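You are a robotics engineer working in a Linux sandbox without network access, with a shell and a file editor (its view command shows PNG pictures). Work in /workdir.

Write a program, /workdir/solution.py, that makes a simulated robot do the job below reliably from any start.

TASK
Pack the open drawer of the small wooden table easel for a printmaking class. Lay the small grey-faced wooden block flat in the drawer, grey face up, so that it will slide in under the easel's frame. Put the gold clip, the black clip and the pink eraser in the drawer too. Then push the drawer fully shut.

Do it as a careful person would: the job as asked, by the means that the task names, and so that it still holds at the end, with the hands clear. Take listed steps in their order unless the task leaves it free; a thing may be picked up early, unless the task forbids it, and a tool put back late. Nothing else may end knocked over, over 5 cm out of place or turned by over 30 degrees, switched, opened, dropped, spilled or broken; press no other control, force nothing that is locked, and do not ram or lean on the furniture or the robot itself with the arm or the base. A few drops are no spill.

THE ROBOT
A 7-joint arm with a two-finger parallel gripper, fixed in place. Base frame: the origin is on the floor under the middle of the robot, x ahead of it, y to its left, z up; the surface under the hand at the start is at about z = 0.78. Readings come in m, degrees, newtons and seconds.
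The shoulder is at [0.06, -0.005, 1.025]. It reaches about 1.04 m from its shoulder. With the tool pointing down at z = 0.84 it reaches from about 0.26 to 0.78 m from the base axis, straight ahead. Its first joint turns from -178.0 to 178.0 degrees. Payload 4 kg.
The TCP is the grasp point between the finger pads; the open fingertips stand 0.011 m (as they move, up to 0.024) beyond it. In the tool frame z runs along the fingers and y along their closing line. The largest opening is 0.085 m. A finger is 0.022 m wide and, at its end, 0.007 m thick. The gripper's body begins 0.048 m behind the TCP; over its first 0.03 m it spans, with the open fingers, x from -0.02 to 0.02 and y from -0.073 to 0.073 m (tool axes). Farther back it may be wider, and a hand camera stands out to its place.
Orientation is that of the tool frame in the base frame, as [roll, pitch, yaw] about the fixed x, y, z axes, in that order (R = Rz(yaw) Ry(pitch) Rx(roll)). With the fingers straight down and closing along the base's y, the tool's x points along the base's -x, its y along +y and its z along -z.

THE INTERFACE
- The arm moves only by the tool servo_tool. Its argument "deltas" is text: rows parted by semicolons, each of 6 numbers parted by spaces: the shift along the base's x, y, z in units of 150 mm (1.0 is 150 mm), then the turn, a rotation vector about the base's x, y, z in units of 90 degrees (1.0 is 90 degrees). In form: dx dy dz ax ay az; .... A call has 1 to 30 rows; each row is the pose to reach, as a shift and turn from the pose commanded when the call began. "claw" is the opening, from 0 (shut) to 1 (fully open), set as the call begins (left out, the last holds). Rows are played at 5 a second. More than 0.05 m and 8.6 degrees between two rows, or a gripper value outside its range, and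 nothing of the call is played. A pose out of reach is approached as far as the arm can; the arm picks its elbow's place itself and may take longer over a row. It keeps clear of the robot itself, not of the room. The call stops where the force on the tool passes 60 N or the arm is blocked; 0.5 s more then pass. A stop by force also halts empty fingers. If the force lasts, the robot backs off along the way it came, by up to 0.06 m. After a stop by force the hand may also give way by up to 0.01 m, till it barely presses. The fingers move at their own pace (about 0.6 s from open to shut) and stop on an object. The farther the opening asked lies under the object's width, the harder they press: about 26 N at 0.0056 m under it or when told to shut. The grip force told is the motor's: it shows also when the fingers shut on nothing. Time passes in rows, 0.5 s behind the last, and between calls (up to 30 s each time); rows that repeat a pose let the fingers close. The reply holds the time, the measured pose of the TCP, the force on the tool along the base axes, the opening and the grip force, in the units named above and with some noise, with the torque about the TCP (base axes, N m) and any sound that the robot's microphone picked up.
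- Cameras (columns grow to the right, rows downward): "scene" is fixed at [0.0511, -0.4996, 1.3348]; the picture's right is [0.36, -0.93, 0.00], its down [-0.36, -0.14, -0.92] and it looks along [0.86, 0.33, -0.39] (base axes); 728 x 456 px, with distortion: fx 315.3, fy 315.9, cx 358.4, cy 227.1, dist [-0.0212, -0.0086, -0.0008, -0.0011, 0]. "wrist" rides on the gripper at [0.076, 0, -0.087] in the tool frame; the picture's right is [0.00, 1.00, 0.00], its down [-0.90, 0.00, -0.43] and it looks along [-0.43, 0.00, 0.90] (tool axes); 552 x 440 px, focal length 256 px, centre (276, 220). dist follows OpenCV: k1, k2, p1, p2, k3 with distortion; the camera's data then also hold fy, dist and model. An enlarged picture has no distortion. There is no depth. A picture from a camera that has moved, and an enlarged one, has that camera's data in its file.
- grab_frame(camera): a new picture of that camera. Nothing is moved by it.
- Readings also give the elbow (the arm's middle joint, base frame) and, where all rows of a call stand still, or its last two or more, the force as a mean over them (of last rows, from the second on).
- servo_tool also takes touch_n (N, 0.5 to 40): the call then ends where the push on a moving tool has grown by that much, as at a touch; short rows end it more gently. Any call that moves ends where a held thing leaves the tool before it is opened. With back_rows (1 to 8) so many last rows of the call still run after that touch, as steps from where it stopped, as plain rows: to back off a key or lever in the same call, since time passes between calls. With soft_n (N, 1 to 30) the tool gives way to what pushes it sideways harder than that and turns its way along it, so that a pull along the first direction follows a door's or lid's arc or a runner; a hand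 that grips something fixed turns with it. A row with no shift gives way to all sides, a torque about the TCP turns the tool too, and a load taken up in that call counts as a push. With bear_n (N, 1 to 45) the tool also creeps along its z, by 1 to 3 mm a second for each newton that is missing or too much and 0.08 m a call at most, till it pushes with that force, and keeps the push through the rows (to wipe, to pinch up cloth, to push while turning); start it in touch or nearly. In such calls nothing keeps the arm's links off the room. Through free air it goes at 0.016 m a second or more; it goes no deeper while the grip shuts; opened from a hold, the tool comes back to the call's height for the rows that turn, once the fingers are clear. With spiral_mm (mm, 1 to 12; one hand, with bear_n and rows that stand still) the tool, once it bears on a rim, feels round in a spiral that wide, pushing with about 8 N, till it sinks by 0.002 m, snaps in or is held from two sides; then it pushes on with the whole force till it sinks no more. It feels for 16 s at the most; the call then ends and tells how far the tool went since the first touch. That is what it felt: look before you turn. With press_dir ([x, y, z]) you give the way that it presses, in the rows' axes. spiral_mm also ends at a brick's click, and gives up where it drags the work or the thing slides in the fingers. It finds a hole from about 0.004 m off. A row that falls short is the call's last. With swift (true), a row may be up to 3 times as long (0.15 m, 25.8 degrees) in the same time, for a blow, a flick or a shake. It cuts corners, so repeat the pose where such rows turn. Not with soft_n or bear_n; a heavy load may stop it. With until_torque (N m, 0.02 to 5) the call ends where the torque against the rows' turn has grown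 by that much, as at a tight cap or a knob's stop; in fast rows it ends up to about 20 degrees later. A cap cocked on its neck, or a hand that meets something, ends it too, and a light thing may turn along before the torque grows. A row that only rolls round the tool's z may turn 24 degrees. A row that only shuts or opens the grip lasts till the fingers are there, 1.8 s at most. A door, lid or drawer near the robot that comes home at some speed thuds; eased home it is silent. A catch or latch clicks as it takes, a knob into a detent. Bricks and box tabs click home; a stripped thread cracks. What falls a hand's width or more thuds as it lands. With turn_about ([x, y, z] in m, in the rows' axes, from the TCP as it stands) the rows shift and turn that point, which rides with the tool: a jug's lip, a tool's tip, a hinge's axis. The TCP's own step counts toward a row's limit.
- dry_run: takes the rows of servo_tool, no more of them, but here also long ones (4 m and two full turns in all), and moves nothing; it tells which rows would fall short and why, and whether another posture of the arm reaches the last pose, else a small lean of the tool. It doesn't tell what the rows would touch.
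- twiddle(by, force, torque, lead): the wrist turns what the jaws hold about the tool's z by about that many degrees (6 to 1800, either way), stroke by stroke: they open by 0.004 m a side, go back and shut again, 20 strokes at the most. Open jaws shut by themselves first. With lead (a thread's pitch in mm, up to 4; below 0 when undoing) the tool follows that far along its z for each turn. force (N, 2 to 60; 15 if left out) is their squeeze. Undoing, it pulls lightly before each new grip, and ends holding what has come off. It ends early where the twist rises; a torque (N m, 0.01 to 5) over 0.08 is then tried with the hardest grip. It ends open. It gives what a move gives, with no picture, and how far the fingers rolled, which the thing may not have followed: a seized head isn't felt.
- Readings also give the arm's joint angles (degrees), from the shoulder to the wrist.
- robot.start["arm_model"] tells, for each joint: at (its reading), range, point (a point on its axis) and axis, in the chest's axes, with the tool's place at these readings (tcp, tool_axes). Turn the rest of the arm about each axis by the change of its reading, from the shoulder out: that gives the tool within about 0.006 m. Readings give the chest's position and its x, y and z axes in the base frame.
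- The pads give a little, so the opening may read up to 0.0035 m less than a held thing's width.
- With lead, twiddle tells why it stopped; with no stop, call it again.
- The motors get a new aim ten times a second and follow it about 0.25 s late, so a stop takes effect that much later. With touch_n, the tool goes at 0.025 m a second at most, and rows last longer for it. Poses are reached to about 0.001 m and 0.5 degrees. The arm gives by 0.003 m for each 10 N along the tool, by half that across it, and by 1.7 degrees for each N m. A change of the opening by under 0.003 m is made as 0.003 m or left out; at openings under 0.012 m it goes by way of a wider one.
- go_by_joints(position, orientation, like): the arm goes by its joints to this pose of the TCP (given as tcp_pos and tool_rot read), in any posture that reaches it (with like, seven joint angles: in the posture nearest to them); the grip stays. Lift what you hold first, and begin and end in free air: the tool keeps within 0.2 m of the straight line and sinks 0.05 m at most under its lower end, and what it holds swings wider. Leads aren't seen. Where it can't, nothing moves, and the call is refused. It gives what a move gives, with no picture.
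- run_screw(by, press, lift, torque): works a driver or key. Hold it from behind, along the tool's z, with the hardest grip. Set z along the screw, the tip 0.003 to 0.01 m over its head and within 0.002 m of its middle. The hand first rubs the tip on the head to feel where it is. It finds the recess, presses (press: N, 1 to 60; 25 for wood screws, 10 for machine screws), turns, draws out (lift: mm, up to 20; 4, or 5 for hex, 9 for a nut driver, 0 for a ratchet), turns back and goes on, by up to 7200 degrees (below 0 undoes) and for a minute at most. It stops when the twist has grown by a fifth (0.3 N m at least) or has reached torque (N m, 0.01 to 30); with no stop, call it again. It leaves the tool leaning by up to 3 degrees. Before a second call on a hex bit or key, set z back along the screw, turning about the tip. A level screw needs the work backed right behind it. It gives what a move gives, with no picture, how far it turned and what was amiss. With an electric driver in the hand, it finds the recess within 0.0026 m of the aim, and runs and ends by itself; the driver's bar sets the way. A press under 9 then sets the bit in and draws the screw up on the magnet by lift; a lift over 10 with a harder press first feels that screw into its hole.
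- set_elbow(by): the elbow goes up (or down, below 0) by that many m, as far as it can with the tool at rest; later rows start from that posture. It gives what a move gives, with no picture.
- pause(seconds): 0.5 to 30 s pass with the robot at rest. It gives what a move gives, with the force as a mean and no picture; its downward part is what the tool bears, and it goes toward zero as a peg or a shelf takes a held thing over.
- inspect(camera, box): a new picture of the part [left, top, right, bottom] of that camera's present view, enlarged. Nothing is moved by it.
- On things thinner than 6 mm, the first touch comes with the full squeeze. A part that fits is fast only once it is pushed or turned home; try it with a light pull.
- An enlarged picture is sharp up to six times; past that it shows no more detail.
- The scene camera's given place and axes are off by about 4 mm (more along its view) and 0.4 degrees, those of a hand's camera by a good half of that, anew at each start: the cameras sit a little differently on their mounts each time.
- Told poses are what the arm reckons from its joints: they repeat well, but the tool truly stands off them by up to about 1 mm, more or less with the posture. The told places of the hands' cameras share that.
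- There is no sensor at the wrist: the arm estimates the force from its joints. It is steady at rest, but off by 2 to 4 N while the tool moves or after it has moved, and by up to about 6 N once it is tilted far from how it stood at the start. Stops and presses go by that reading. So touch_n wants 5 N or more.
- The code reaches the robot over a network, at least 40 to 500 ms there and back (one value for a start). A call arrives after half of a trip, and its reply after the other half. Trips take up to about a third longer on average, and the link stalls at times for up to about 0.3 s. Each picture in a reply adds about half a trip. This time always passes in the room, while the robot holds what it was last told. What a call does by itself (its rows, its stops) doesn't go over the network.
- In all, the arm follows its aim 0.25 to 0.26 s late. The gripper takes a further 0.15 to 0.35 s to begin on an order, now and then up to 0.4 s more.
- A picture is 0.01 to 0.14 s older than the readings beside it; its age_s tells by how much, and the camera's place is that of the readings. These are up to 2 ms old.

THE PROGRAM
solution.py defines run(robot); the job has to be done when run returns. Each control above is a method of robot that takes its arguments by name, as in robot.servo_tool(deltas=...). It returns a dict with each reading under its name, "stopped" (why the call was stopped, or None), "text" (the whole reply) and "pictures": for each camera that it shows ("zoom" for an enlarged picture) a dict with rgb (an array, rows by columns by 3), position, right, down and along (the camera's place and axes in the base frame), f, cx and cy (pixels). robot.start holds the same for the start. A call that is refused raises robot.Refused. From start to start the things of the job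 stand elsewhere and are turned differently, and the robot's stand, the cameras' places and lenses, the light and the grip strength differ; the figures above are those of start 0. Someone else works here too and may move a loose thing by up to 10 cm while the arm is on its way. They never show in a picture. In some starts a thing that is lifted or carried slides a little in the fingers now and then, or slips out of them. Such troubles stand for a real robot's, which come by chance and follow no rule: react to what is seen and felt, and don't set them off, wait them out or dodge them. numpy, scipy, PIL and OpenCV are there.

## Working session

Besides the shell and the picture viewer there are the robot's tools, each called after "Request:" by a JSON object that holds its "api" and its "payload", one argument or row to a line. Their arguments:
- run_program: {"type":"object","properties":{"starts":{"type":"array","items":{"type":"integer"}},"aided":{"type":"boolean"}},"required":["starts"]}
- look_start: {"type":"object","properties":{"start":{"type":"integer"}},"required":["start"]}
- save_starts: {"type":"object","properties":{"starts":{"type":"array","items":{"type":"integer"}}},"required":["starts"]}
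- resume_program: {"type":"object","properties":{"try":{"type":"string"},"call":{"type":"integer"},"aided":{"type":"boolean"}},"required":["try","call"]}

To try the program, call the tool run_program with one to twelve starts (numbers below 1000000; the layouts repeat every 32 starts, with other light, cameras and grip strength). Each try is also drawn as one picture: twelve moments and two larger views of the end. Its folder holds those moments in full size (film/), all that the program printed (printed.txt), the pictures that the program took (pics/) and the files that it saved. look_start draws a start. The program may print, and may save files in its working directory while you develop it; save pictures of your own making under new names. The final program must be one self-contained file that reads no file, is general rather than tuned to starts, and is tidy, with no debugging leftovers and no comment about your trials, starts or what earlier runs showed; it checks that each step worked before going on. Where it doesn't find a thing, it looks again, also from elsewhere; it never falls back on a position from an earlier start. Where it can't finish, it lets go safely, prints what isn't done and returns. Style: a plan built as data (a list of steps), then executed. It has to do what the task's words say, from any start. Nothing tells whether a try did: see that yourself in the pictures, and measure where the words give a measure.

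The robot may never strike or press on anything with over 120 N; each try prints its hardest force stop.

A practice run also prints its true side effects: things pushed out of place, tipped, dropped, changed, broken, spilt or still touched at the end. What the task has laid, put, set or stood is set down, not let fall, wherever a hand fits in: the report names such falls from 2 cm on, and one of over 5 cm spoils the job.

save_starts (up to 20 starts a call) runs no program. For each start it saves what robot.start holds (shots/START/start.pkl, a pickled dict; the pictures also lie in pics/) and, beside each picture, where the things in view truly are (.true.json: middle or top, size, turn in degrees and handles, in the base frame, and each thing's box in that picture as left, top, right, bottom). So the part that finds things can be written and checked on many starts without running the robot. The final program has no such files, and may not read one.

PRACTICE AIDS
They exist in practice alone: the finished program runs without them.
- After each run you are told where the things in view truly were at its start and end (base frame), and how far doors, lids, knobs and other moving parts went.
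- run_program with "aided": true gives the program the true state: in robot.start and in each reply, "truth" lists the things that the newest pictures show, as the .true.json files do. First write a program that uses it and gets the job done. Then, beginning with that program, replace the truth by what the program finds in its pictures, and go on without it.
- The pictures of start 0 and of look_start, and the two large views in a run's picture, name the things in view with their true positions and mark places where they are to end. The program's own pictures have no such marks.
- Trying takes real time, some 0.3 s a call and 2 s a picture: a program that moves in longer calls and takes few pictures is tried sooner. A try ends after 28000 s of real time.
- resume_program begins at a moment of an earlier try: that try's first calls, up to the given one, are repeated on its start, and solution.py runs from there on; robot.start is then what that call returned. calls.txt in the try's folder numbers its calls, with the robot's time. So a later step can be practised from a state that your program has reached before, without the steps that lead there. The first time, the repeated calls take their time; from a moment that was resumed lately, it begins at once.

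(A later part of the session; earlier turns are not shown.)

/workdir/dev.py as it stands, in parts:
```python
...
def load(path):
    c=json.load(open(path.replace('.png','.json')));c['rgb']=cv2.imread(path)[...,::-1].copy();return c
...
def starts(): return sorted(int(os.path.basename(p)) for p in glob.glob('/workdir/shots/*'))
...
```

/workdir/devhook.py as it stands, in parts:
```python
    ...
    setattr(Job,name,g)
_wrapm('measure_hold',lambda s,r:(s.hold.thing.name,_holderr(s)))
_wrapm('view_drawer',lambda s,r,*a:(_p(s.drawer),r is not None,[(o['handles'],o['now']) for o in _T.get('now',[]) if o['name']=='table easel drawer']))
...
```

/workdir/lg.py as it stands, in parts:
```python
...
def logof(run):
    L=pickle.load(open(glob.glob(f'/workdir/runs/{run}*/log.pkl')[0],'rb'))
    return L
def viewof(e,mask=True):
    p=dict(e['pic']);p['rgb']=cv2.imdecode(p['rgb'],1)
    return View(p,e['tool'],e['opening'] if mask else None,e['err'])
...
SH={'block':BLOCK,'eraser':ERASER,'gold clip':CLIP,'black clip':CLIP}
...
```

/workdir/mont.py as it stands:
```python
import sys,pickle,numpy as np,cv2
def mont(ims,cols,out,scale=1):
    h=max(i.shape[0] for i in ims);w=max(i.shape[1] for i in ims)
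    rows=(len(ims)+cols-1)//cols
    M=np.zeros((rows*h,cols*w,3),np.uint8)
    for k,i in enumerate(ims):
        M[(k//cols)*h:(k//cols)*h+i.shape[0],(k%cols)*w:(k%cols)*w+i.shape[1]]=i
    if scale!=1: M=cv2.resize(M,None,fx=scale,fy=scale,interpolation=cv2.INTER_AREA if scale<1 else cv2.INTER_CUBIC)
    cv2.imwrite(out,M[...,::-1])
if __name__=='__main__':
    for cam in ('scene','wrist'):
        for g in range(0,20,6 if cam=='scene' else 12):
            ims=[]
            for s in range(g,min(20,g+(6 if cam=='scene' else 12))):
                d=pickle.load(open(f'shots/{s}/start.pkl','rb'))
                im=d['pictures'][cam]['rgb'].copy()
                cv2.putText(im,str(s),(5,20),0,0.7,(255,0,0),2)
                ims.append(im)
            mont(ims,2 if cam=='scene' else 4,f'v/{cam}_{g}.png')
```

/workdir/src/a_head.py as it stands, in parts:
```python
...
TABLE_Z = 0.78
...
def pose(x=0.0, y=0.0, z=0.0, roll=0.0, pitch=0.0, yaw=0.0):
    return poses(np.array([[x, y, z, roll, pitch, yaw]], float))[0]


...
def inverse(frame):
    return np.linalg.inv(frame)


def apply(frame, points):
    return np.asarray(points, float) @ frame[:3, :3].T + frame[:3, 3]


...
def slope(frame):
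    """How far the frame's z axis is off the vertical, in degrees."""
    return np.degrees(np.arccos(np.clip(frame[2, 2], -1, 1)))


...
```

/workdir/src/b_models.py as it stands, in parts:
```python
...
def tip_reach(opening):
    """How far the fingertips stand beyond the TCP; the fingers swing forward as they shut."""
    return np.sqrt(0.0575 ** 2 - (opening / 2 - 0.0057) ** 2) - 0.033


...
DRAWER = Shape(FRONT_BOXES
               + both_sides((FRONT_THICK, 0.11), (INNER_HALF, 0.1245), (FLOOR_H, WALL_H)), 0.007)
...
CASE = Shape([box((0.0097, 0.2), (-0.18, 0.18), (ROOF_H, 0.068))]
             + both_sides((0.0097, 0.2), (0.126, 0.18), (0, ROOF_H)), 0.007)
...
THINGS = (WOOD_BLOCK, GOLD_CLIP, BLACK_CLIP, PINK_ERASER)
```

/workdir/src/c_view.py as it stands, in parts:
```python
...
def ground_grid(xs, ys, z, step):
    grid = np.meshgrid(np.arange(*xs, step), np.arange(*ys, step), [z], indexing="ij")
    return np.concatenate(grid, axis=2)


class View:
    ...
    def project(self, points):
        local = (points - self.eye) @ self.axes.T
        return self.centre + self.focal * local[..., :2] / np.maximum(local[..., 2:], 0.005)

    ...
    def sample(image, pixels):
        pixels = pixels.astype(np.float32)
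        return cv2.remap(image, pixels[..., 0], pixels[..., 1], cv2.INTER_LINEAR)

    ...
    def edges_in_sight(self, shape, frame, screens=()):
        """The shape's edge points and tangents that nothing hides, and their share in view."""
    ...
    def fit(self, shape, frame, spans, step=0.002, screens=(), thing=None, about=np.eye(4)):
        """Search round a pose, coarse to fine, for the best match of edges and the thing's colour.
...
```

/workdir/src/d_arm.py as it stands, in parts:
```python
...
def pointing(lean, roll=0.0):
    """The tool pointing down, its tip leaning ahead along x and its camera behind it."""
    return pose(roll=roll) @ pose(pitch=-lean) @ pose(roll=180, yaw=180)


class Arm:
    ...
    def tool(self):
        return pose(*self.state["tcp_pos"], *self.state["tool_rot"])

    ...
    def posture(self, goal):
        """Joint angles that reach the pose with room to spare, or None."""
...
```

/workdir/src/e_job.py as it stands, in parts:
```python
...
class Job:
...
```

View /workdir/v/s.png

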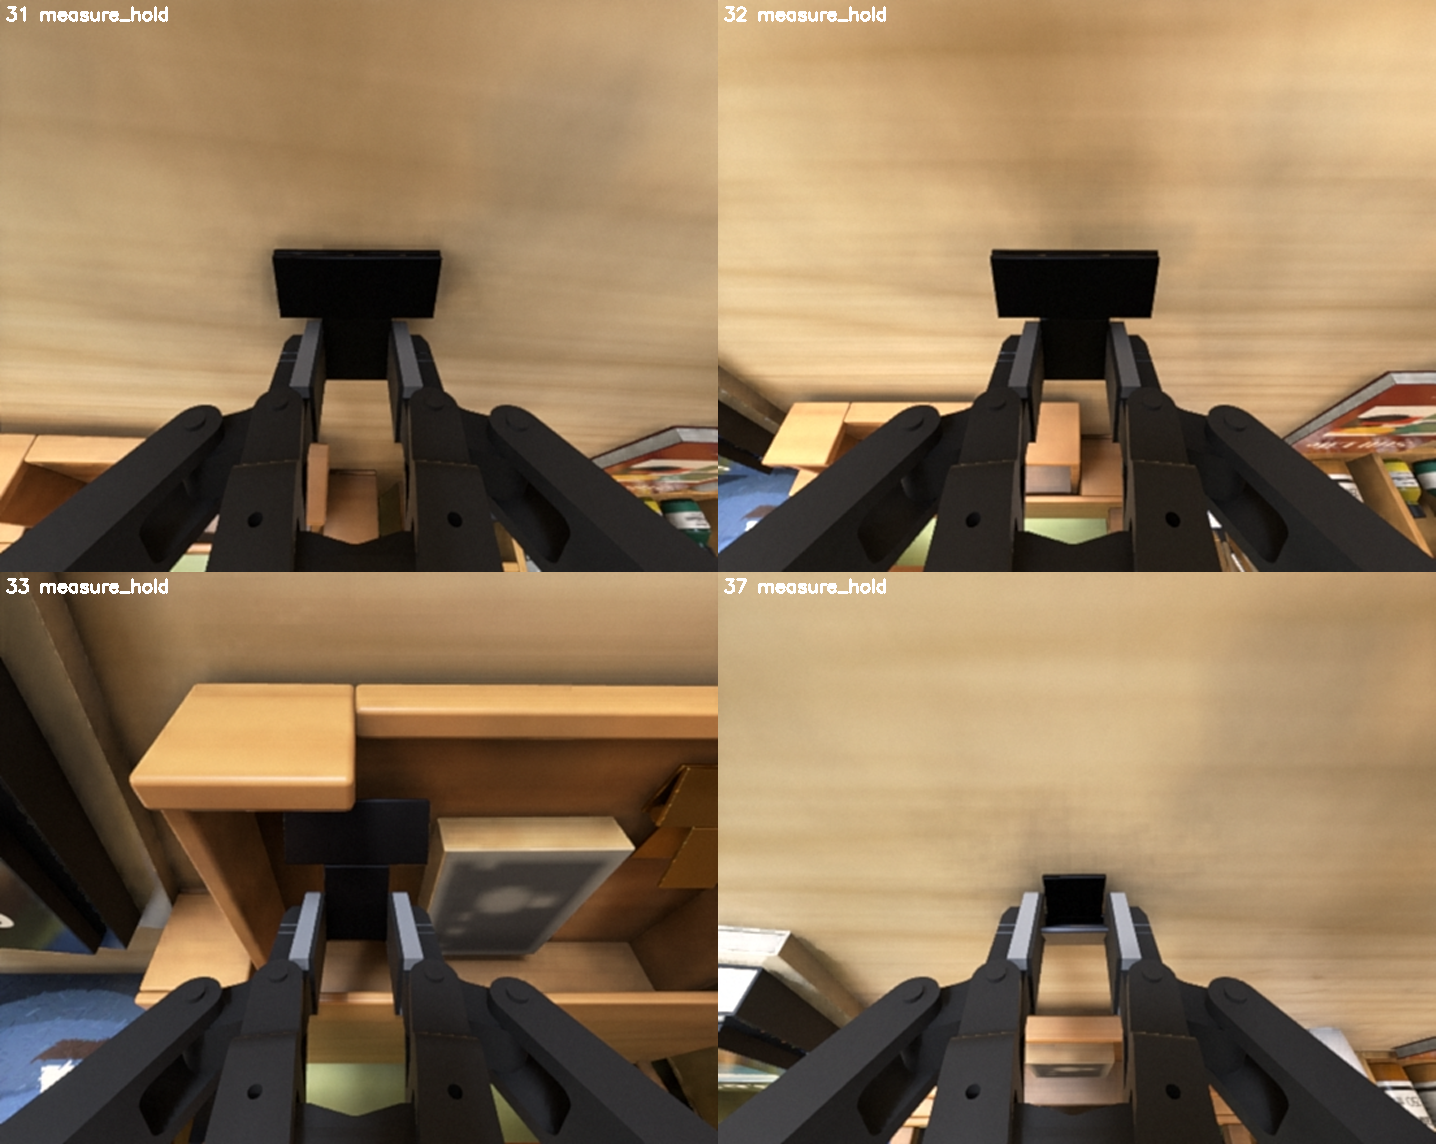

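```bash
cd /workdir && cut -c1-220 runs/011_start6/log.txt; cat dev.py; cat t7.py; grep -E "spot block|elsewhere" runs/011_start8/log.txt | head
```

```text
   mv t=2 (0.4488 -0.1003 1.1445) err 0.2mm 0.0d w=0.0852 F=[0.1, -0.1, 0.0] q=[10, 13, 32, 76, -7, 94, -158] 
   mv t=16 (0.4800 0.0000 1.0800 ) err 0.4mm 0.3d w=0.0852 F=[-0.8, 1.1, -0.7] q=[63, 24, 92, 94, 151, -78, 31] 
  look 0 calibrate
Done: get the arm and the camera ready
   mv t=18 (0.4800 0.0000 1.0800 ) err 0.4mm 0.3d w=0.0852 F=[-1.0, 1.0, -0.7] q=[63, 24, 92, 94, 151, -78, 31] 
  look 1 survey
  find block ('(0.8021 -0.3833 0.7800 y-14.3 s0.0)', 0.16) ([0.301, 0.109, 0.789], -108.0, 0) 0.5s
  find gold clip None ([0.405, 0.161, 0.785], 14.0, 0) 0.7s
  find black clip ('(0.4049 0.1605 0.7800 y-74.9 s0.0)', 0.5) None 0.7s
  find eraser ('(0.4943 -0.2767 0.7800 y34.9 s0.0)', 0.4) ([0.494, -0.277, 0.786], 34.0, 0) 0.4s
   mv t=25 (0.4400 0.4200 1.1000 ) err 0.6mm 0.2d w=0.0852 F=[-0.6, -0.1, -1.2] q=[72, 39, 55, 51, 150, -97, -31] 
  look 2 survey
  find block ('(0.8207 0.5952 0.7800 y-1.5 s0.0)', 0.19) ([0.301, 0.109, 0.789], -108.0, 0) 0.4s
  find gold clip ('(0.4667 0.7235 0.7800 y-125.1 s0.0)', 0.37) ([0.468, 0.724, 0.785], -36.0, 0) 0.7s
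  find black clip ('(0.4051 0.1609 0.7800 y-75.5 s0.0)', 0.36) ([0.405, 0.161, 0.785], 14.0, 0) 0.7s
  find eraser None ([0.494, -0.277, 0.786], 34.0, 0) 0.4s
Done: find the things
   mv t=32 (0.5175 -0.0152 0.9800) err 0.1mm 0.2d w=0.0852 F=[-1.1, 0.7, -0.3] q=[44, 13, 56, 117, 153, -34, 29] 
   mv t=34 (0.7075 -0.0148 0.9500) err 0.6mm 0.2d w=0.0852 F=[-2.6, 0.5, -0.8] q=[20, 45, 45, 70, 143, -64, 25] 
  look 3 view_drawer
  view_drawer ('(0.7172 -0.0151 0.7800 y-0.2 s0.0)', True, [([[0.715, -0.015, 0.798]], 0.11)])
   mv t=37 (0.5173 -0.0143 0.9500) err 1.2mm 0.1d w=0.0852 F=[-0.4, 1.4, -0.7] q=[37, 21, 52, 110, 152, -45, 29] 
Done: measure the drawer
  choose_grasp None
Stopped: the block cannot be reached. Not done: lay the block flat in the drawer; put the gold clip in the drawer; put the black clip in the drawer; put the eraser in the drawer; check that everything is in the drawer; p
import pickle,json,glob,os,sys
for f in sorted(glob.glob('/workdir/src/*.py')): exec(compile(open(f).read(),f,'exec'))
from mont import mont
CAM_IN_TOOL=np.array([[0,1,0],[-0.9027,0,-0.4304],[-0.4304,0,0.9027]])
def tool_of(c):
    ax=np.array([c['right'],c['down'],c['along']]);R=Rotation.from_matrix(ax.T@CAM_IN_TOOL).as_matrix()
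    T=np.eye(4);T[:3,:3]=R;T[:3,3]=np.array(c['position'])-R@[0.0765,0,-0.0866];return T
def load(path):
    c=json.load(open(path.replace('.png','.json')));c['rgb']=cv2.imread(path)[...,::-1].copy();return c
def draw(v,items,scale=2,mask=False):
    im=cv2.resize(v.rgb,None,fx=scale,fy=scale,interpolation=cv2.INTER_CUBIC)
    if mask:
        cs,_=cv2.findContours(cv2.resize((v.clear<.5).astype(np.uint8),None,fx=scale,fy=scale),cv2.RETR_LIST,cv2.CHAIN_APPROX_NONE);cv2.drawContours(im,cs,-1,(255,0,255),1)
    for k,(sh,T) in enumerate(items):
        p,_,_=v.edges_in_sight(sh,T)
        for u in (v.project(apply(T,p))+.5)*scale-.5: cv2.circle(im,(int(u[0]*8),int(u[1]*8)),8,[(0,255,0),(0,0,255),(255,0,0),(0,255,255)][k%4],-1,cv2.LINE_AA,3)
    return im
def starts(): return sorted(int(os.path.basename(p)) for p in glob.glob('/workdir/shots/*'))
np.set_printoptions(precision=4,suppress=True,linewidth=160)
from dev import *
class Rb: pass
for s in (0,1):
    r=Rb();r.start=pickle.load(open(f'shots/{s}/start.pkl','rb'));j=Job(r)
    for t in SURVEY_POSES: print(j.arm.posture(t))
    for x,y in((.7168,-.015),(.7668,-.065),(.7668,.035)):
        j.drawer=pose(x,y,.78);j.case=j.drawer@pose(x=.11)
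        print([j.arm.posture(t) is not None for t in [j.staging(h) for h in(.06,.12,.16,.2)]+[j.drawer@v for v in DRAWER_VIEWS]+[j.drawer@pose(x=-0.1, z=0.18) @ pointing(5),j.drawer@pose(.072,-.07,.06)@pointing(25),j.drawer@pose(.072,-.07,.06)@pointing(15),j.case @ pose(x=-0.07, z=0.12) @ pointing(15),j.drawer@pose(-.07,0,.06)@pointing(42)]])
  spot block ('(0.6386 0.0501 0.7800 y25.4 s0.0)', 0.38) ([0.639, 0.051, 0.789], 26.0, 0)
  spot block ('(0.6259 0.1081 0.7800 y21.6 s0.0)', 0.3) ([0.625, 0.112, 0.79], 22.0, 0)
The block lies elsewhere than expected; trying again
  spot block ('(0.6212 0.1299 0.7800 y22.5 s0.0)', 0.31) ([0.621, 0.131, 0.789], 23.0, 0)
The block lies elsewhere than expected; trying again
  spot block ('(0.6208 0.1300 0.7800 y22.2 s0.0)', 0.31) ([0.621, 0.131, 0.789], 23.0, 0)
  spot block ('(0.6213 0.1297 0.7800 y21.9 s0.0)', 0.29) ([0.621, 0.131, 0.789], 23.0, 0)
  spot block ('(0.8115 -0.0166 0.7910 y-0.0 s0.0)', 0.4) ([0.812, -0.015, 0.8], 1.0, 0)
  spot block ('(0.8120 -0.0166 0.7910 y0.3 s0.0)', 0.4) ([0.812, -0.015, 0.8], 1.0, 0)
```

```bash
cd /workdir && python3 lg.py 011_start6 1,2 1.4
```

```text
(no output)
```

View /workdir/v/s.png

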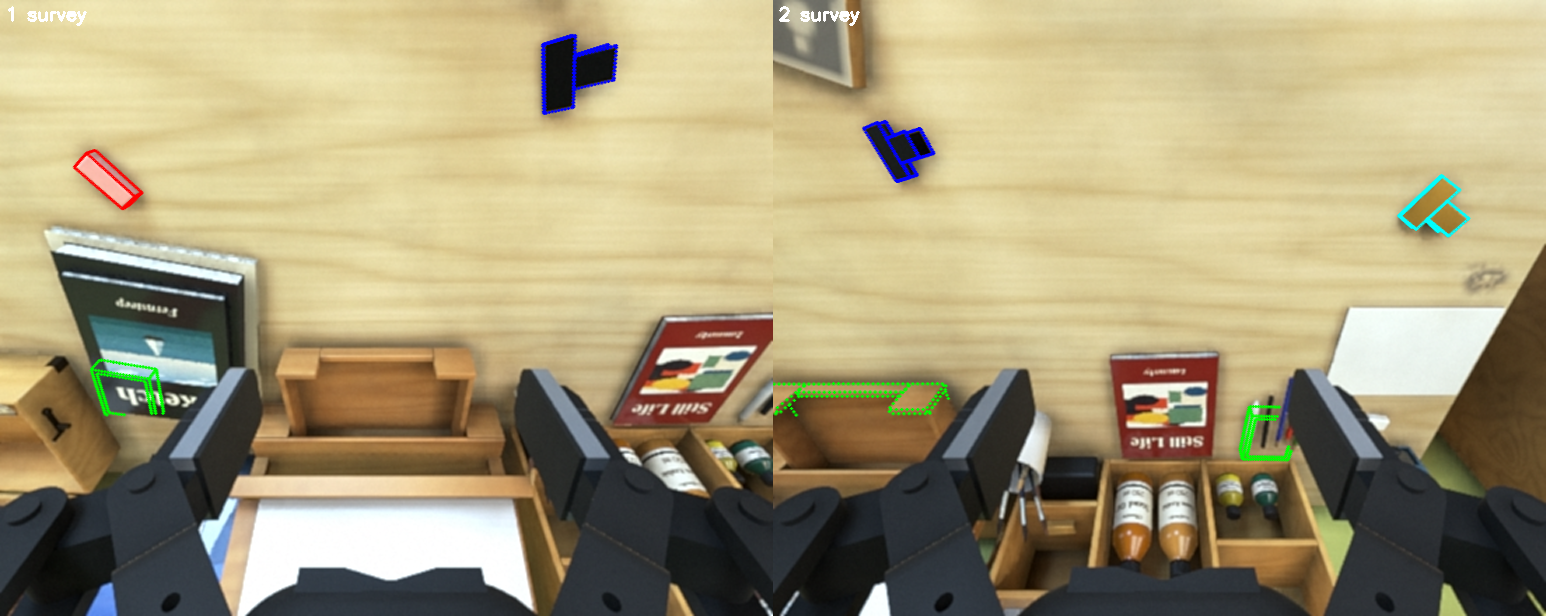

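```bash
cd /workdir && cat tf.py; cat > t8.py <<'EOF'
from dev import *
seen={}
for s in starts():
    if s%32 in seen: continue
    d={}
    for f in glob.glob(f'shots/{s}/pics/*.true.json'):
        t=json.load(open(f)); t=t if isinstance(t,list) else t.get('things',t)
        for o in t:
            if o['name'] in('lino block','eraser','drawing board clip'): d[tuple(o['centre'])]=(o['name'][:4],o['centre'][:2],o.get('yaw'))
    seen[s%32]=1; print(s,sorted(d.values()))
EOF
python3 t8.py; grep -h -B0 -E "^  find" runs/01*/log.txt | awk '{print}' | cut -c1-120 | grep -v None | head -80
```

```text
# finder on logged pictures, against the truth
from lg import *
import time
TH={t.name:t for t in THINGS}
class Rb: pass
r=Rb();r.start=pickle.load(open('shots/0/start.pkl','rb'));j=Job(r)
n_ok=0;tt=0
for run in sys.argv[1:]:
    L=logof(run)
    for k,e in enumerate(L):
        if e['who'] not in('spot_on_table','spot_near','view_drawer') or e['case'] is None or not e.get('fresh'): continue
        v=viewof(e);j.drawer,j.case=e['drawer'],e['case']
        T={n:true_frame(n,o) for n,o in e['fresh'].items()};T={n:t for n,t in T.items() if t is not None}
        for n,t in T.items():
            ins=j.by_drawer(t[:3,3],0)
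            if (e['who']=='view_drawer')!=ins and n!=e['cur'] or (not ins and n!=e['cur']): continue
            j.known={TH[m]:Sighting(SH[m],f,1) for m,f in T.items() if m!=n}
            sc=j.screens(TH[n]);f,ed,sh=v.fit(SH[n],t,(.004,.004,0,0,0,3),screens=sc)
            if sh<.7: continue
            g=apply(j.drawer,DRAWER_GRID) if ins else ground_grid(*(t[:2,3,None]+[-.14,.14]),TABLE_Z+.015,.003)
            t0=time.time();s=j.spot(v,TH[n],g);tt+=time.time()-t0
            ok=s is not None and any(is_near(s.frame@pose(yaw=a),f,.004,5) for a in range(0,360,SH[n].period))
            cs=v.colour_shares(TH[n],SH[n],f,sc);n_ok+=ok
            if not ok or ed<.28 or min(cs)<.6: print('ok ' if ok else 'BAD',run,k,n,'in' if ins else '','edge %.2f'%ed,np.round(cs,2),'view %.2f'%sh,'' if ok else s and (s.frame[:3,3]-f[:3,3],round(slope(s.frame)),round(s.score,2)))
print(n_ok,'ok',tt)
0 [('draw', [0.386, 0.588], -45.0), ('draw', [0.441, 0.139], -30.0), ('eras', [0.489, -0.226], -178.0), ('lino', [0.593, -0.043], -135.0)]
1 [('draw', [0.393, 0.221], -103.0), ('draw', [0.411, 0.496], 70.0), ('eras', [0.286, -0.261], 6.0), ('lino', [0.547, 0.016], 88.0)]
2 [('draw', [0.368, 0.387], 0.0), ('draw', [0.574, 0.289], -174.0), ('eras', [0.411, -0.276], -138.0), ('lino', [0.36, 0.091], -160.0)]
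3 [('draw', [0.37, 0.446], -16.0), ('draw', [0.385, 0.621], 50.0), ('eras', [0.482, -0.141], 107.0), ('lino', [0.335, -0.134], -55.0)]
4 [('draw', [0.547, 0.328], -111.0), ('draw', [0.567, 0.515], -28.0), ('eras', [0.49, -0.293], 94.0), ('lino', [0.449, 0.041], 133.0)]
5 [('draw', [0.296, 0.458], 95.0), ('draw', [0.603, 0.486], 51.0), ('eras', [0.45, -0.123], -131.0), ('lino', [0.396, 0.019], -87.0)]
6 [('draw', [0.405, 0.161], 14.0), ('eras', [0.494, -0.277], 34.0), ('lino', [0.301, 0.109], -108.0)]
7 [('draw', [0.416, 0.65], 22.0), ('draw', [0.655, 0.262], -19.0), ('eras', [0.461, -0.47], 121.0), ('lino', [0.41, 0.096], -63.0)]
8 [('draw', [0.311, 0.516], 141.0), ('draw', [0.326, 0.274], -52.0), ('eras', [0.39, -0.289], -140.0), ('lino', [0.639, 0.051], 26.0)]
9 [('draw', [0.478, 0.376], -171.0), ('draw', [0.585, 0.218], 71.0), ('eras', [0.364, -0.259], 156.0), ('lino', [0.51, 0.075], 65.0)]
10 [('draw', [0.439, 0.402], -45.0), ('draw', [0.539, 0.317], 164.0), ('eras', [0.424, -0.367], 172.0), ('lino', [0.343, 0.051], 84.0)]
11 [('draw', [0.451, 0.466], -42.0), ('draw', [0.453, 0.185], 81.0), ('eras', [0.518, -0.217], 152.0), ('lino', [0.531, 0.078], -59.0)]
12 [('draw', [0.407, 0.315], -38.0), ('draw', [0.542, 0.429], 115.0), ('eras', [0.401, -0.349], 123.0), ('lino', [0.666, -0.067], 36.0)]
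13 [('draw', [0.435, 0.239], -22.0), ('draw', [0.531, 0.542], -111.0), ('eras', [0.482, 0.015], -138.0), ('lino', [0.321, -0.101], 14.0)]
14 [('draw', [0.351, 0.719], 7.0), ('draw', [0.363, 0.431], 94.0), ('eras', [0.577, -0.436], -140.0), ('lino', [0.43, 0.082], 118.0)]
15 [('eras', [0.39, -0.315], -42.0), ('lino', [0.619, 0.089], -68.0)]
16 [('draw', [0.393, 0.528], 120.0), ('draw', [0.548, 0.547], -150.0), ('eras', [0.288, -0.326], 143.0), ('lino', [0.481, 0.071], -20.0)]
17 [('draw', [0.332, 0.353], -70.0), ('draw', [0.41, 0.235], -179.0), ('eras', [0.294, -0.332], -11.0), ('lino', [0.634, -0.01], 134.0)]
18 [('draw', [0.356, 0.3], 37.0), ('draw', [0.529, 0.618], 124.0), ('eras', [0.376, -0.124], -42.0), ('lino', [0.372, 0.17], -85.0)]
19 [('draw', [0.353, 0.133], 72.0), ('draw', [0.446, 0.256], 105.0), ('eras', [0.323, -0.32], -65.0), ('lino', [0.625, 0.153], 60.0)]
  find block ('(0.5931 -0.0413 0.7800 y44.8 s0.0)', 0.42, array([0.82, 1.  ])) ([0.593, -0.043, 0.789], -135.0, 0)
  find black clip ('(0.4403 0.1402 0.7800 y-119.7 s0.0)', 0.49, array([0.91, 1.  ])) ([0.441, 0.139, 0.785], -30.0, 0)
  find eraser ('(0.4888 -0.2242 0.7800 y1.3 s0.0)', 0.38, array([0.82, 1.  ])) ([0.489, -0.226, 0.786], -178.0, 0)
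--
  find block ('(0.5916 -0.0383 0.7800 y46.1 s0.0)', 0.3, array([0.67, 1.  ])) ([0.593, -0.043, 0.789], -135.0, 0)
  find gold clip ('(0.3845 0.5911 0.7800 y-132.3 s0.0)', 0.36, array([0.92, 1.  ])) ([0.386, 0.588, 0.785], -45.0, 0)
  find black clip ('(0.4399 0.1418 0.7800 y-119.6 s0.0)', 0.38, array([0.86, 1.  ])) ([0.441, 0.139, 0.785], -30.0, 0)
--
  find block ('(0.5913 -0.0445 0.7800 y45.0 s0.0)', 0.31, array([0.8, 1. ])) ([0.593, -0.043, 0.789], -135.0, 0)
--
  find block ('(0.5907 -0.0447 0.7800 y45.3 s0.0)', 0.26, array([0.71, 1.  ])) ([0.593, -0.043, 0.789], -135.0, 0)
--
  find block ('(0.8096 -0.0138 0.7910 y-0.3 s0.0)', 0.37, array([0.86, 0.93])) ([0.809, -0.015, 0.8], 0.0, 0)
--
  find gold clip ('(0.3854 0.5895 0.7800 y-135.2 s0.0)', 0.38, array([0.94, 1.  ])) ([0.386, 0.588, 0.785], -45.0, 0)
--
  find gold clip ('(0.3858 0.5892 0.7800 y-135.2 s0.0)', 0.49, array([0.96, 1.  ])) ([0.386, 0.588, 0.785], -45.0, 0)
--
  find gold clip ('(0.7698 0.0589 0.7910 y180.0 s0.0)', 0.32, array([0.97, 0.93])) ([0.769, 0.057, 0.796], -90.0, 0)
--
  find black clip ('(0.4399 0.1371 0.7800 y-119.0 s0.0)', 0.48, array([0.94, 1.  ])) ([0.441, 0.139, 0.785], -30.0, 0)
--
  find black clip ('(0.4391 0.1366 0.7800 y-119.7 s0.0)', 0.37, array([0.84, 1.  ])) ([0.441, 0.139, 0.785], -30.0, 0)
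--
  find black clip ('(0.4938 -0.0241 0.7800 y-128.1 s0.0)', 0.46, array([0.91, 1.  ])) ([0.495, -0.026, 0.785], -39.0, 0)
--
  find black clip ('(0.4931 -0.0282 0.7800 y-128.1 s0.0)', 0.44, array([0.87, 1.  ])) ([0.495, -0.026, 0.785], -39.0, 0)
--
  find black clip ('(0.4925 -0.0281 0.7800 y-128.7 s0.0)', 0.28, array([0.58, 1.  ])) ([0.495, -0.026, 0.785], -39.0, 0)
--
  find black clip ('(0.7926 -0.0829 0.7910 y4.8 s0.0)', 0.26, array([0.89, 0.99])) ([0.793, -0.086, 0.796], 90.0, 0)
--
  find eraser ('(0.4885 -0.2280 0.7800 y1.9 s0.0)', 0.29, array([0.65, 1.  ])) ([0.489, -0.226, 0.786], -178.0, 0)
--
  find eraser ('(0.4885 -0.2260 0.7800 y2.5 s0.0)', 0.23, array([0.55, 1.  ])) ([0.489, -0.226, 0.786], -178.0, 0)
--
  find eraser ('(0.7461 -0.0131 0.7910 y90.0 s0.0)', 0.43, array([0.92, 0.85])) ([0.745, -0.014, 0.797], -90.0, 0)
--
  find block ('(0.8106 -0.0138 0.7910 y0.0 s0.0)', 0.38, array([0.87, 0.9 ])) ([0.809, -0.015, 0.8], 0.0, 0)
  find gold clip ('(0.7690 0.0591 0.7910 y180.0 s0.0)', 0.34, array([0.97, 0.92])) ([0.769, 0.057, 0.796], -90.0, 0)
  find black clip ('(0.7943 -0.0846 0.7910 y0.0 s0.0)', 0.26, array([0.85, 1.  ])) ([0.793, -0.086, 0.796], 90.0, 0)
  find eraser ('(0.7456 -0.0134 0.7910 y90.0 s0.0)', 0.46, array([0.9 , 0.92])) ([0.745, -0.014, 0.797], -90.0, 0)
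--
  find block ('(0.5477 0.0155 0.7800 y87.1 s0.0)', 0.4, array([0.86, 1.  ])) ([0.547, 0.016, 0.789], 88.0, 0)
  find black clip ('(0.3936 0.2223 0.7800 y166.1 s0.0)', 0.4, array([0.92, 1.  ])) ([0.393, 0.221, 0.785], -103.0, 0)
--
  find block ('(0.5453 0.0166 0.7800 y87.7 s0.0)', 0.37, array([0.73, 1.  ])) ([0.547, 0.016, 0.789], 88.0, 0)
  find gold clip ('(0.4117 0.4958 0.7800 y-20.5 s0.0)', 0.31, array([0.89, 1.  ])) ([0.411, 0.496, 0.785], 70.0, 0)
  find black clip ('(0.3923 0.2226 0.7800 y166.7 s0.0)', 0.45, array([0.88, 1.  ])) ([0.393, 0.221, 0.785], -103.0, 0)
--
  find block ('(0.5485 0.0155 0.7800 y87.4 s0.0)', 0.37, array([0.78, 1.  ])) ([0.547, 0.016, 0.789], 88.0, 0)
--
  find block ('(0.5467 0.0159 0.7800 y87.4 s0.0)', 0.38, array([0.83, 1.  ])) ([0.547, 0.016, 0.789], 88.0, 0)
  find black clip ('(0.3931 0.2220 0.7800 y166.1 s0.0)', 0.37, array([0.95, 0.93])) ([0.393, 0.221, 0.785], -103.0, 0)
--
  find block ('(0.6496 -0.1487 0.7800 y-12.8 s0.0)', 0.19, array([0.71, 0.76])) ([0.547, 0.016, 0.789], 88.0, 0)
--
  find black clip ('(0.3938 0.2218 0.7800 y165.5 s0.0)', 0.41, array([0.85, 1.  ])) ([0.393, 0.221, 0.785], -103.0, 0)
  find eraser ('(0.2846 -0.2607 0.7800 y7.6 s0.0)', 0.33, array([0.84, 0.88])) ([0.286, -0.261, 0.786], 6.0, 0)
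--
  find block ('(0.5468 0.0187 0.7800 y87.1 s0.0)', 0.35, array([0.85, 0.99])) ([0.547, 0.016, 0.789], 88.0, 0)
--
  find block ('(0.5475 0.0199 0.7800 y87.4 s0.0)', 0.28, array([0.74, 0.99])) ([0.547, 0.016, 0.789], 88.0, 0)
--
  find block ('(0.8092 0.0338 0.7910 y-0.9 s0.0)', 0.34, array([0.84, 0.91])) ([0.808, 0.034, 0.8], 0.0, 0)
--
  find gold clip ('(0.4098 0.4989 0.7800 y-20.5 s0.0)', 0.5, array([0.92, 1.  ])) ([0.411, 0.496, 0.785], 70.0, 0)
--
  find gold clip ('(0.4546 0.5225 0.7800 y-25.9 s0.0)', 0.5, array([0.95, 1.  ])) ([0.456, 0.52, 0.785], 64.0, 0)
--
  find gold clip ('(0.4550 0.5222 0.7800 y-25.9 s0.0)', 0.48, array([0.91, 1.  ])) ([0.456, 0.52, 0.785], 64.0, 0)
--
  find gold clip ('(0.4550 0.5222 0.7800 y-25.5 s0.0)', 0.42, array([0.93, 1.  ])) ([0.456, 0.52, 0.785], 64.0, 0)
--
  find gold clip ('(0.7668 0.1061 0.7910 y178.2 s0.0)', 0.3, array([0.96, 0.77])) ([0.766, 0.105, 0.796], -91.0, 0)
--
  find black clip ('(0.3902 0.2234 0.7800 y165.8 s0.0)', 0.43, array([0.95, 0.9 ])) ([0.393, 0.221, 0.785], -103.0, 0)
--
  find black clip ('(0.3899 0.2239 0.7800 y166.1 s0.0)', 0.33, array([0.96, 0.84])) ([0.393, 0.221, 0.785], -103.0, 0)
--
```

```bash
cd /workdir && cat > t9.py <<'EOF'
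from lg import *
class Rb: pass
L=logof('011_start6');e=L[1];v0=viewof(e)
def cover(tool):
    v=viewof(e);M=tool@inverse(e['tool']);v.eye=apply(M,v.eye);v.axes=v.axes@M[:3,:3].T
    g=ground_grid((0.18,0.8),(-0.66,0.92),TABLE_Z+.01,0.02);ok=np.ones(g.shape[:2],bool)
    for d in product((-.04,.04),(-.04,.04),(0,)): ok&=v.sample(v.clear,v.project(g+d))>.99
    return ok
P=[(0.48, 0.0, 1.08, 10), (0.44, 0.42, 1.10, 5), (0.44, -0.3, 1.10, 5),(0.34, 0.25, 1.06, -8),(0.35, -0.2, 1.06, -8),(0.33,0.58,1.06,0),
    (0.52, 0.15, 1.00, 0), (0.52, -0.35, 1.00, 5),(0.54, 0.45, 1.00, 10)]
for s in (0,1):
    r=Rb();r.start=pickle.load(open(f'shots/{s}/start.pkl','rb'));j=Job(r)
    for x,y,z,l in P: print(j.arm.posture(pose(x,y,z)@pointing(l)))
C=[cover(pose(x,y,z)@pointing(l)) for x,y,z,l in P]
C=np.array(C)
for i in range(C.shape[1]):
    print('%.2f'%(.18+.02*i),''.join(str(np.argmax(C[:,i,k])) if C[:,i,k].any() else '.' for k in range(C.shape[2])),''.join(str(C[:,i,k].sum()) for k in range(C.shape[2])))
EOF
python3 t9.py
```

```text
[ 62.6044  23.2788  90.      94.2752 151.7029 -77.3619  29.8031]
[ 71.7799  39.4126  55.      50.7549 150.5142 -97.6537 -30.9091]
[ -7.6985  26.0349  55.      72.3936 154.6304 -89.2535  59.0245]
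[ 77.634   18.2508  55.      89.656  161.9938 -87.4484 -21.0305]
[ 25.9264  30.0485  90.      93.4209 157.2018 -90.3354  65.6201]
None
[ 50.5667  32.7457  55.      82.7911 153.1014 -78.3326   5.5108]
[-13.5041  42.9739  55.      65.6685 141.5699 -84.5159  62.2104]
[ 64.5228  52.1142  55.      46.4629 144.1721 -86.5981 -27.8223]
[ -51.8359   19.1275  -70.       91.1796 -158.4144  -73.0394  -20.2954]
[  29.9922   42.2046  -55.       48.1939 -141.0428 -100.0582  -67.7037]
[ -71.1367   29.3429  -55.       69.7821 -158.089   -87.4746   20.863 ]
[  -7.0134   27.987   -70.       86.8856 -160.829   -87.1301  -63.1814]
[ -71.6086   18.6505  -55.       90.4867 -162.4413  -86.6928   14.7816]
None
[ -12.9476   36.0615  -55.       80.2185 -150.544   -78.7307  -42.4449]
[ -62.7874   45.921   -55.       63.085  -145.2588  -82.1775   15.9146]
[  30.2485   54.7229  -55.       43.9396 -128.7492  -90.9483  -64.5598]
0.18 .........444444444444444444444443333333333333333333333333333................... 0000000001111111111111111111111122222211111111111111111111110000000000000000000
0.20 .........444444444444444444444433333333333333333333333333333355555555555555.... 0000000001111111111111111111111222222211111111111222222222222111111111111110000
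0.22 .........4444444444444444444444333333333333333333333333333333555555555555555... 0000000001111111111111111111111222222211111111111222222222222111111111111111000
0.24 ........44444444444444444444444333333333333333333333333333333555555555555555... 0000000011111111111111111111111222222221111111111222222222222111111111111111000
0.26 ........444444444444444444444433333333333333333333333333333333555555555555555.. 0000000011111111111111111111112222222221111111112222222222222211111111111111100
0.28 ........444444444444444444444433333333333333333333333333333333555555555555555.. 0000000011111111111111111111112222222221111111112222222222222211111111111111100
0.30 .......44444444444444444444444333333333333333333333333333333335555555555555555. 0000000111111111111111111111112222222222111111122222222222222211111111111111110
0.32 .......44444444444444444444443333333333333333333333333333333333555555555555555. 0000000111111111111111111111122222222222111111122222222222222221111111111111110
0.34 ....222222222222222222222222222223333333111111111111111111111111111115555555555 0000111222222222222222222222233332222222222222333333333333333332222221111111111
0.36 ....222222222222222222222222222223333333111111111111111111111111111115555555555 0000112222222222222222222222233332222222322222333333333333333332222221111111111
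0.38 ...2222222222222222222222222222222333331111111111111111111111111111111555555555 0001112222222222222222222222333333222223322223333333333333333333222222111111111
0.40 ..22222222222222222220000000000000000000000000111111111111111111111111555555555 0011112222222222222223333333444444333344433334333333333333333333222222111111111
0.42 ..22222222222222222200000000000000000000000000011111111111111111111111155555555 0011122222221112111233333333434454323444454455544443222222233333222222211111111
0.44 .222222222222222222000000000000000000000000000011111111111111111111111115555555 0111123333322222222444444434434453333444454455544443222222233333322222221111111
0.46 .22222222222222222200000000000000000000000000000111111111111111111111111....555 0111133333222222222444444444344433332444454555554432221112223333322211110000111
0.48 2222222222222222220000000000000000000000000000000111111111111111111111111....55 1111233332222222223444444444444333334344455555666443322223333444432211111000011
0.50 2222222222222222220000000000000000000000000000000111111111111111111111111.....5 1111222222222222223444444444333333334333344556665443332223333333332211111000001
0.52 22222222222222222000000000000000000000000000000000111111111111111111111111....5 1111222222222222233444444444433333344433345556655543332223333333333211111100001
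0.54 22222222222222220000000000000000000000000000000000011111111111111111111111..... 1112222222222222333444444445433333344433344455555553333223333333333311111100000
0.56 222222222222222200000000000000000000000000000000000111111111111111111111111.... 1122222222222222333444444445543333444443344455555553333223333333333311111110000
0.58 222222222222222000000000000000000000000000000000000011111111111111111111111.... 1122222222222223333444444455443333444443344555555554333223333333333321111110000
0.60 2222222222222200000000000000000000000000000000000000111111111111111111111111... 1222222222222233334444444455543224333444345554445444333323333333333322111111000
0.62 22222...2...2200000000000000000000000000000000000000011111111555555581111111... 1222200020002233334433443244422123333444434453334444333323333222222212111111000
0.64 2222........20000000000000000000000000000000000000000011111115555555881111111.. 2222000000002333344443334333332222333444444443334444433333333222222211211111100
0.66 222.........200000000000000000000000000000000000000000111111155555555881111111. 2220000000002333334443333333232322233443554443334444432343333222222221111111110
0.68 22..........000000000000000000000000000000000000000000011111155555555881111111. 2200000000003333334443333222222332233433554432233334333233333111211121121111110
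0.70 27.........00000000222222440000000000000222333330000000011111555555555881111111 2100000000013333334322222112222332223334444221113334333433333111111112112111111
0.72 ...........00000002222222440000000000000222333331000000011111555555555888111111 0000000000013333333332222112222222221334444221112334333433333111111111111111111
0.74 ..........0000000222222224400000000000003333333311000000011115555555555888..... 0000000000113333323332222112221111111233332221112234333443333111111111111100000
0.76 .........0000000222222222440000000000000033333331110000001111555555555.8888.... 0000000001113333223332222112221111111333422221112224333443333111111111011110000
0.78 .........0000002222222222440000000000000666666..11110000001115555555555........ 0000000001113332223332222112221111112222111111001112333444333111111111100000000
0.80 ........00000002222222222..0000000000000666666..1111100000011555555555......... 0000000011123332222221111001111111112222111111001112233444433111111111000000000
```

```bash
cd /workdir && cat > t10.py <<'EOF'
from lg import *
TH={t.name:t for t in THINGS}
for run in sys.argv[1:]:
    L=logof(run);last=-5
    for k,e in enumerate(L):
        if e['who'] not in('measure_hold','has_slid','note_hold') or not e['hold']: continue
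        nm,F,w=e['hold'];v=viewof(e);sh=SH[nm];tips=pose(z=tip_reach(w))
        sc=[(DRAWER,e['drawer']),(CASE,e['case'])]
        if e['up']=='pick':
            f,s0,_=v.fit(sh,v.tool@F,(.004,.001,.004,0,2,0),.001,about=inverse(F)@tips);R=inverse(v.tool)@f
            print(run,k,nm,'ref %.2f'%s0);continue
        ab=inverse(R)@tips
        f,s1,_=v.fit(sh,v.tool@R,(.001,0,.001,0,0,0),.0005,sc,about=ab)
        g,s2,_=v.fit(sh,v.tool@R,(.01,0,.01,0,25,0),.002,sc,about=ab)
        p,_,_=v.edges_in_sight(sh,v.tool@R);d=np.linalg.norm(v.project(apply(g,p))-v.project(apply(v.tool@R,p)),axis=1).mean()
        D=inverse(tips)@inverse(v.tool)@g@ab
        print('     ',k,'still %.2f moved %.2f ratio %.2f px %.1f'%(s1,s2,s2/s1,d),np.round(D[[0,2],3]*1000),round(slope(D)),e['fresh'].get(nm,{}).get('tilt'))
EOF
python3 t10.py 011_start7 011_start8 011_start14 010_start0 010_start1 010_start2
```

```text
Traceback (most recent call last):
  File "/workdir/t10.py", line 12, in <module>
    ab=inverse(R)@tips
               ^
NameError: name 'R' is not defined
```

```bash
cd /workdir && sed -i "s/if e\['up'\]=='pick':/if k==0 or not L[k-1]['hold']:/" t10.py && python3 t10.py 011_start7 011_start8 011_start14 010_start0 010_start1 010_start2
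```

```text
011_start7 7 block ref 0.47
      8 still 0.46 moved 0.46 ratio 1.00 px 0.6 [-0.  1.] 0 0
      9 still 0.45 moved 0.45 ratio 1.00 px 0.7 [ 1. -0.] 0 0
011_start7 13 gold clip ref 0.38
011_start7 17 gold clip ref 0.55
      18 still 0.58 moved 0.58 ratio 1.00 px 0.9 [-1.  2.] 1 0
      19 still 0.54 moved 0.53 ratio 0.99 px 5.5 [-6.  5.] 24 0
011_start7 23 black clip ref 0.53
011_start7 27 black clip ref 0.54
011_start7 31 black clip ref 0.57
      32 still 0.62 moved 0.62 ratio 1.00 px 0.3 [-0.  1.] 0 0
      33 still 0.09 moved 0.35 ratio 3.95 px 17.6 [2. 7.] 15 21
011_start7 37 black clip ref 0.49
      38 still 0.52 moved 0.57 ratio 1.11 px 7.1 [ 2. -4.] 14 160
      39 still 0.46 moved 0.48 ratio 1.05 px 2.3 [ 3. -7.] 0 158
011_start7 43 eraser ref 0.57
      44 still 0.67 moved 0.70 ratio 1.05 px 7.7 [-6. 14.] 24 0
      45 still 0.67 moved 0.70 ratio 1.05 px 7.5 [-6. 13.] 23 0
011_start8 9 block ref 0.44
      10 still 0.46 moved 0.46 ratio 1.00 px 0.7 [-1.  1.] 0 0
      11 still 0.42 moved 0.43 ratio 1.02 px 0.6 [0. 1.] 0 0
011_start8 15 gold clip ref 0.52
      16 still 0.51 moved 0.56 ratio 1.10 px 1.7 [-8. 11.] 3 0
      17 still 0.59 moved 0.60 ratio 1.01 px 1.2 [-5.  7.] 0 0
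011_start8 21 black clip ref 0.54
      22 still 0.61 moved 0.64 ratio 1.04 px 1.7 [-2. -5.] 10 0
      23 still 0.46 moved 0.47 ratio 1.01 px 1.4 [-2. -2.] 6 0
011_start8 27 eraser ref 0.64
      28 still 0.69 moved 0.70 ratio 1.02 px 7.0 [-6. 12.] 25 0
      29 still 0.70 moved 0.73 ratio 1.04 px 6.5 [-4.  9.] 24 0
011_start14 6 block ref 0.40
      7 still 0.45 moved 0.45 ratio 1.00 px 0.5 [ 1. -0.] 0 0
      8 still 0.36 moved 0.35 ratio 0.97 px 6.4 [ 1. -4.] 4 0
011_start14 12 gold clip ref 0.44
      13 still 0.52 moved 0.61 ratio 1.18 px 4.6 [-2.  3.] 4 0
      14 still 0.52 moved 0.53 ratio 1.01 px 1.0 [ 1. -1.] 2 0
011_start14 20 black clip ref 0.51
      21 still 0.50 moved 0.50 ratio 1.01 px 0.4 [ 1. -1.] 1 0
      22 still 0.48 moved 0.48 ratio 1.00 px 0.2 [ 1. -1.] 0 0
011_start14 27 eraser ref 0.59
      28 still 0.66 moved 0.68 ratio 1.04 px 7.2 [-5. 12.] 25 0
      29 still 0.61 moved 0.67 ratio 1.11 px 7.1 [-6. 12.] 25 0
010_start0 6 block ref 0.47
      7 still 0.41 moved 0.41 ratio 1.00 px 0.1 [ 0. -0.] 0 0
010_start0 11 gold clip ref 0.60
      12 still 0.59 moved 0.59 ratio 1.00 px 1.5 [1. 0.] 1 1
010_start0 19 black clip ref 0.62
      20 still 0.50 moved 0.50 ratio 1.00 px 0.4 [-1.  1.] 1 3
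010_start0 24 eraser ref 0.71
      25 still 0.68 moved 0.67 ratio 0.99 px 7.1 [-6. 13.] 24 3
010_start1 10 block ref 0.46
      11 still 0.38 moved 0.38 ratio 1.00 px 5.5 [-0. -3.] 3 0
010_start1 17 gold clip ref 0.64
      18 still 0.59 moved 0.59 ratio 1.00 px 0.3 [-0. -0.] 1 2
010_start1 22 black clip ref 0.60
      23 still 0.50 moved 0.50 ratio 1.00 px 0.5 [ 1. -1.] 1 3
010_start1 27 eraser ref 0.68
      28 still 0.67 moved 0.65 ratio 0.98 px 7.0 [-6. 13.] 26 3
010_start2 6 block ref 0.50
010_start2 10 block ref 0.47
      11 still 0.39 moved 0.41 ratio 1.04 px 34.6 [ 8. 10.] 26 0
010_start2 18 gold clip ref 0.66
      19 still 0.56 moved 0.60 ratio 1.08 px 3.1 [ 2. -1.] 1 2
010_start2 23 black clip ref 0.61
      24 still 0.53 moved 0.54 ratio 1.00 px 0.9 [-0. -0.] 1 3
010_start2 28 eraser ref 0.70
      29 still 0.66 moved 0.68 ratio 1.02 px 6.5 [-5. 12.] 24 2
```

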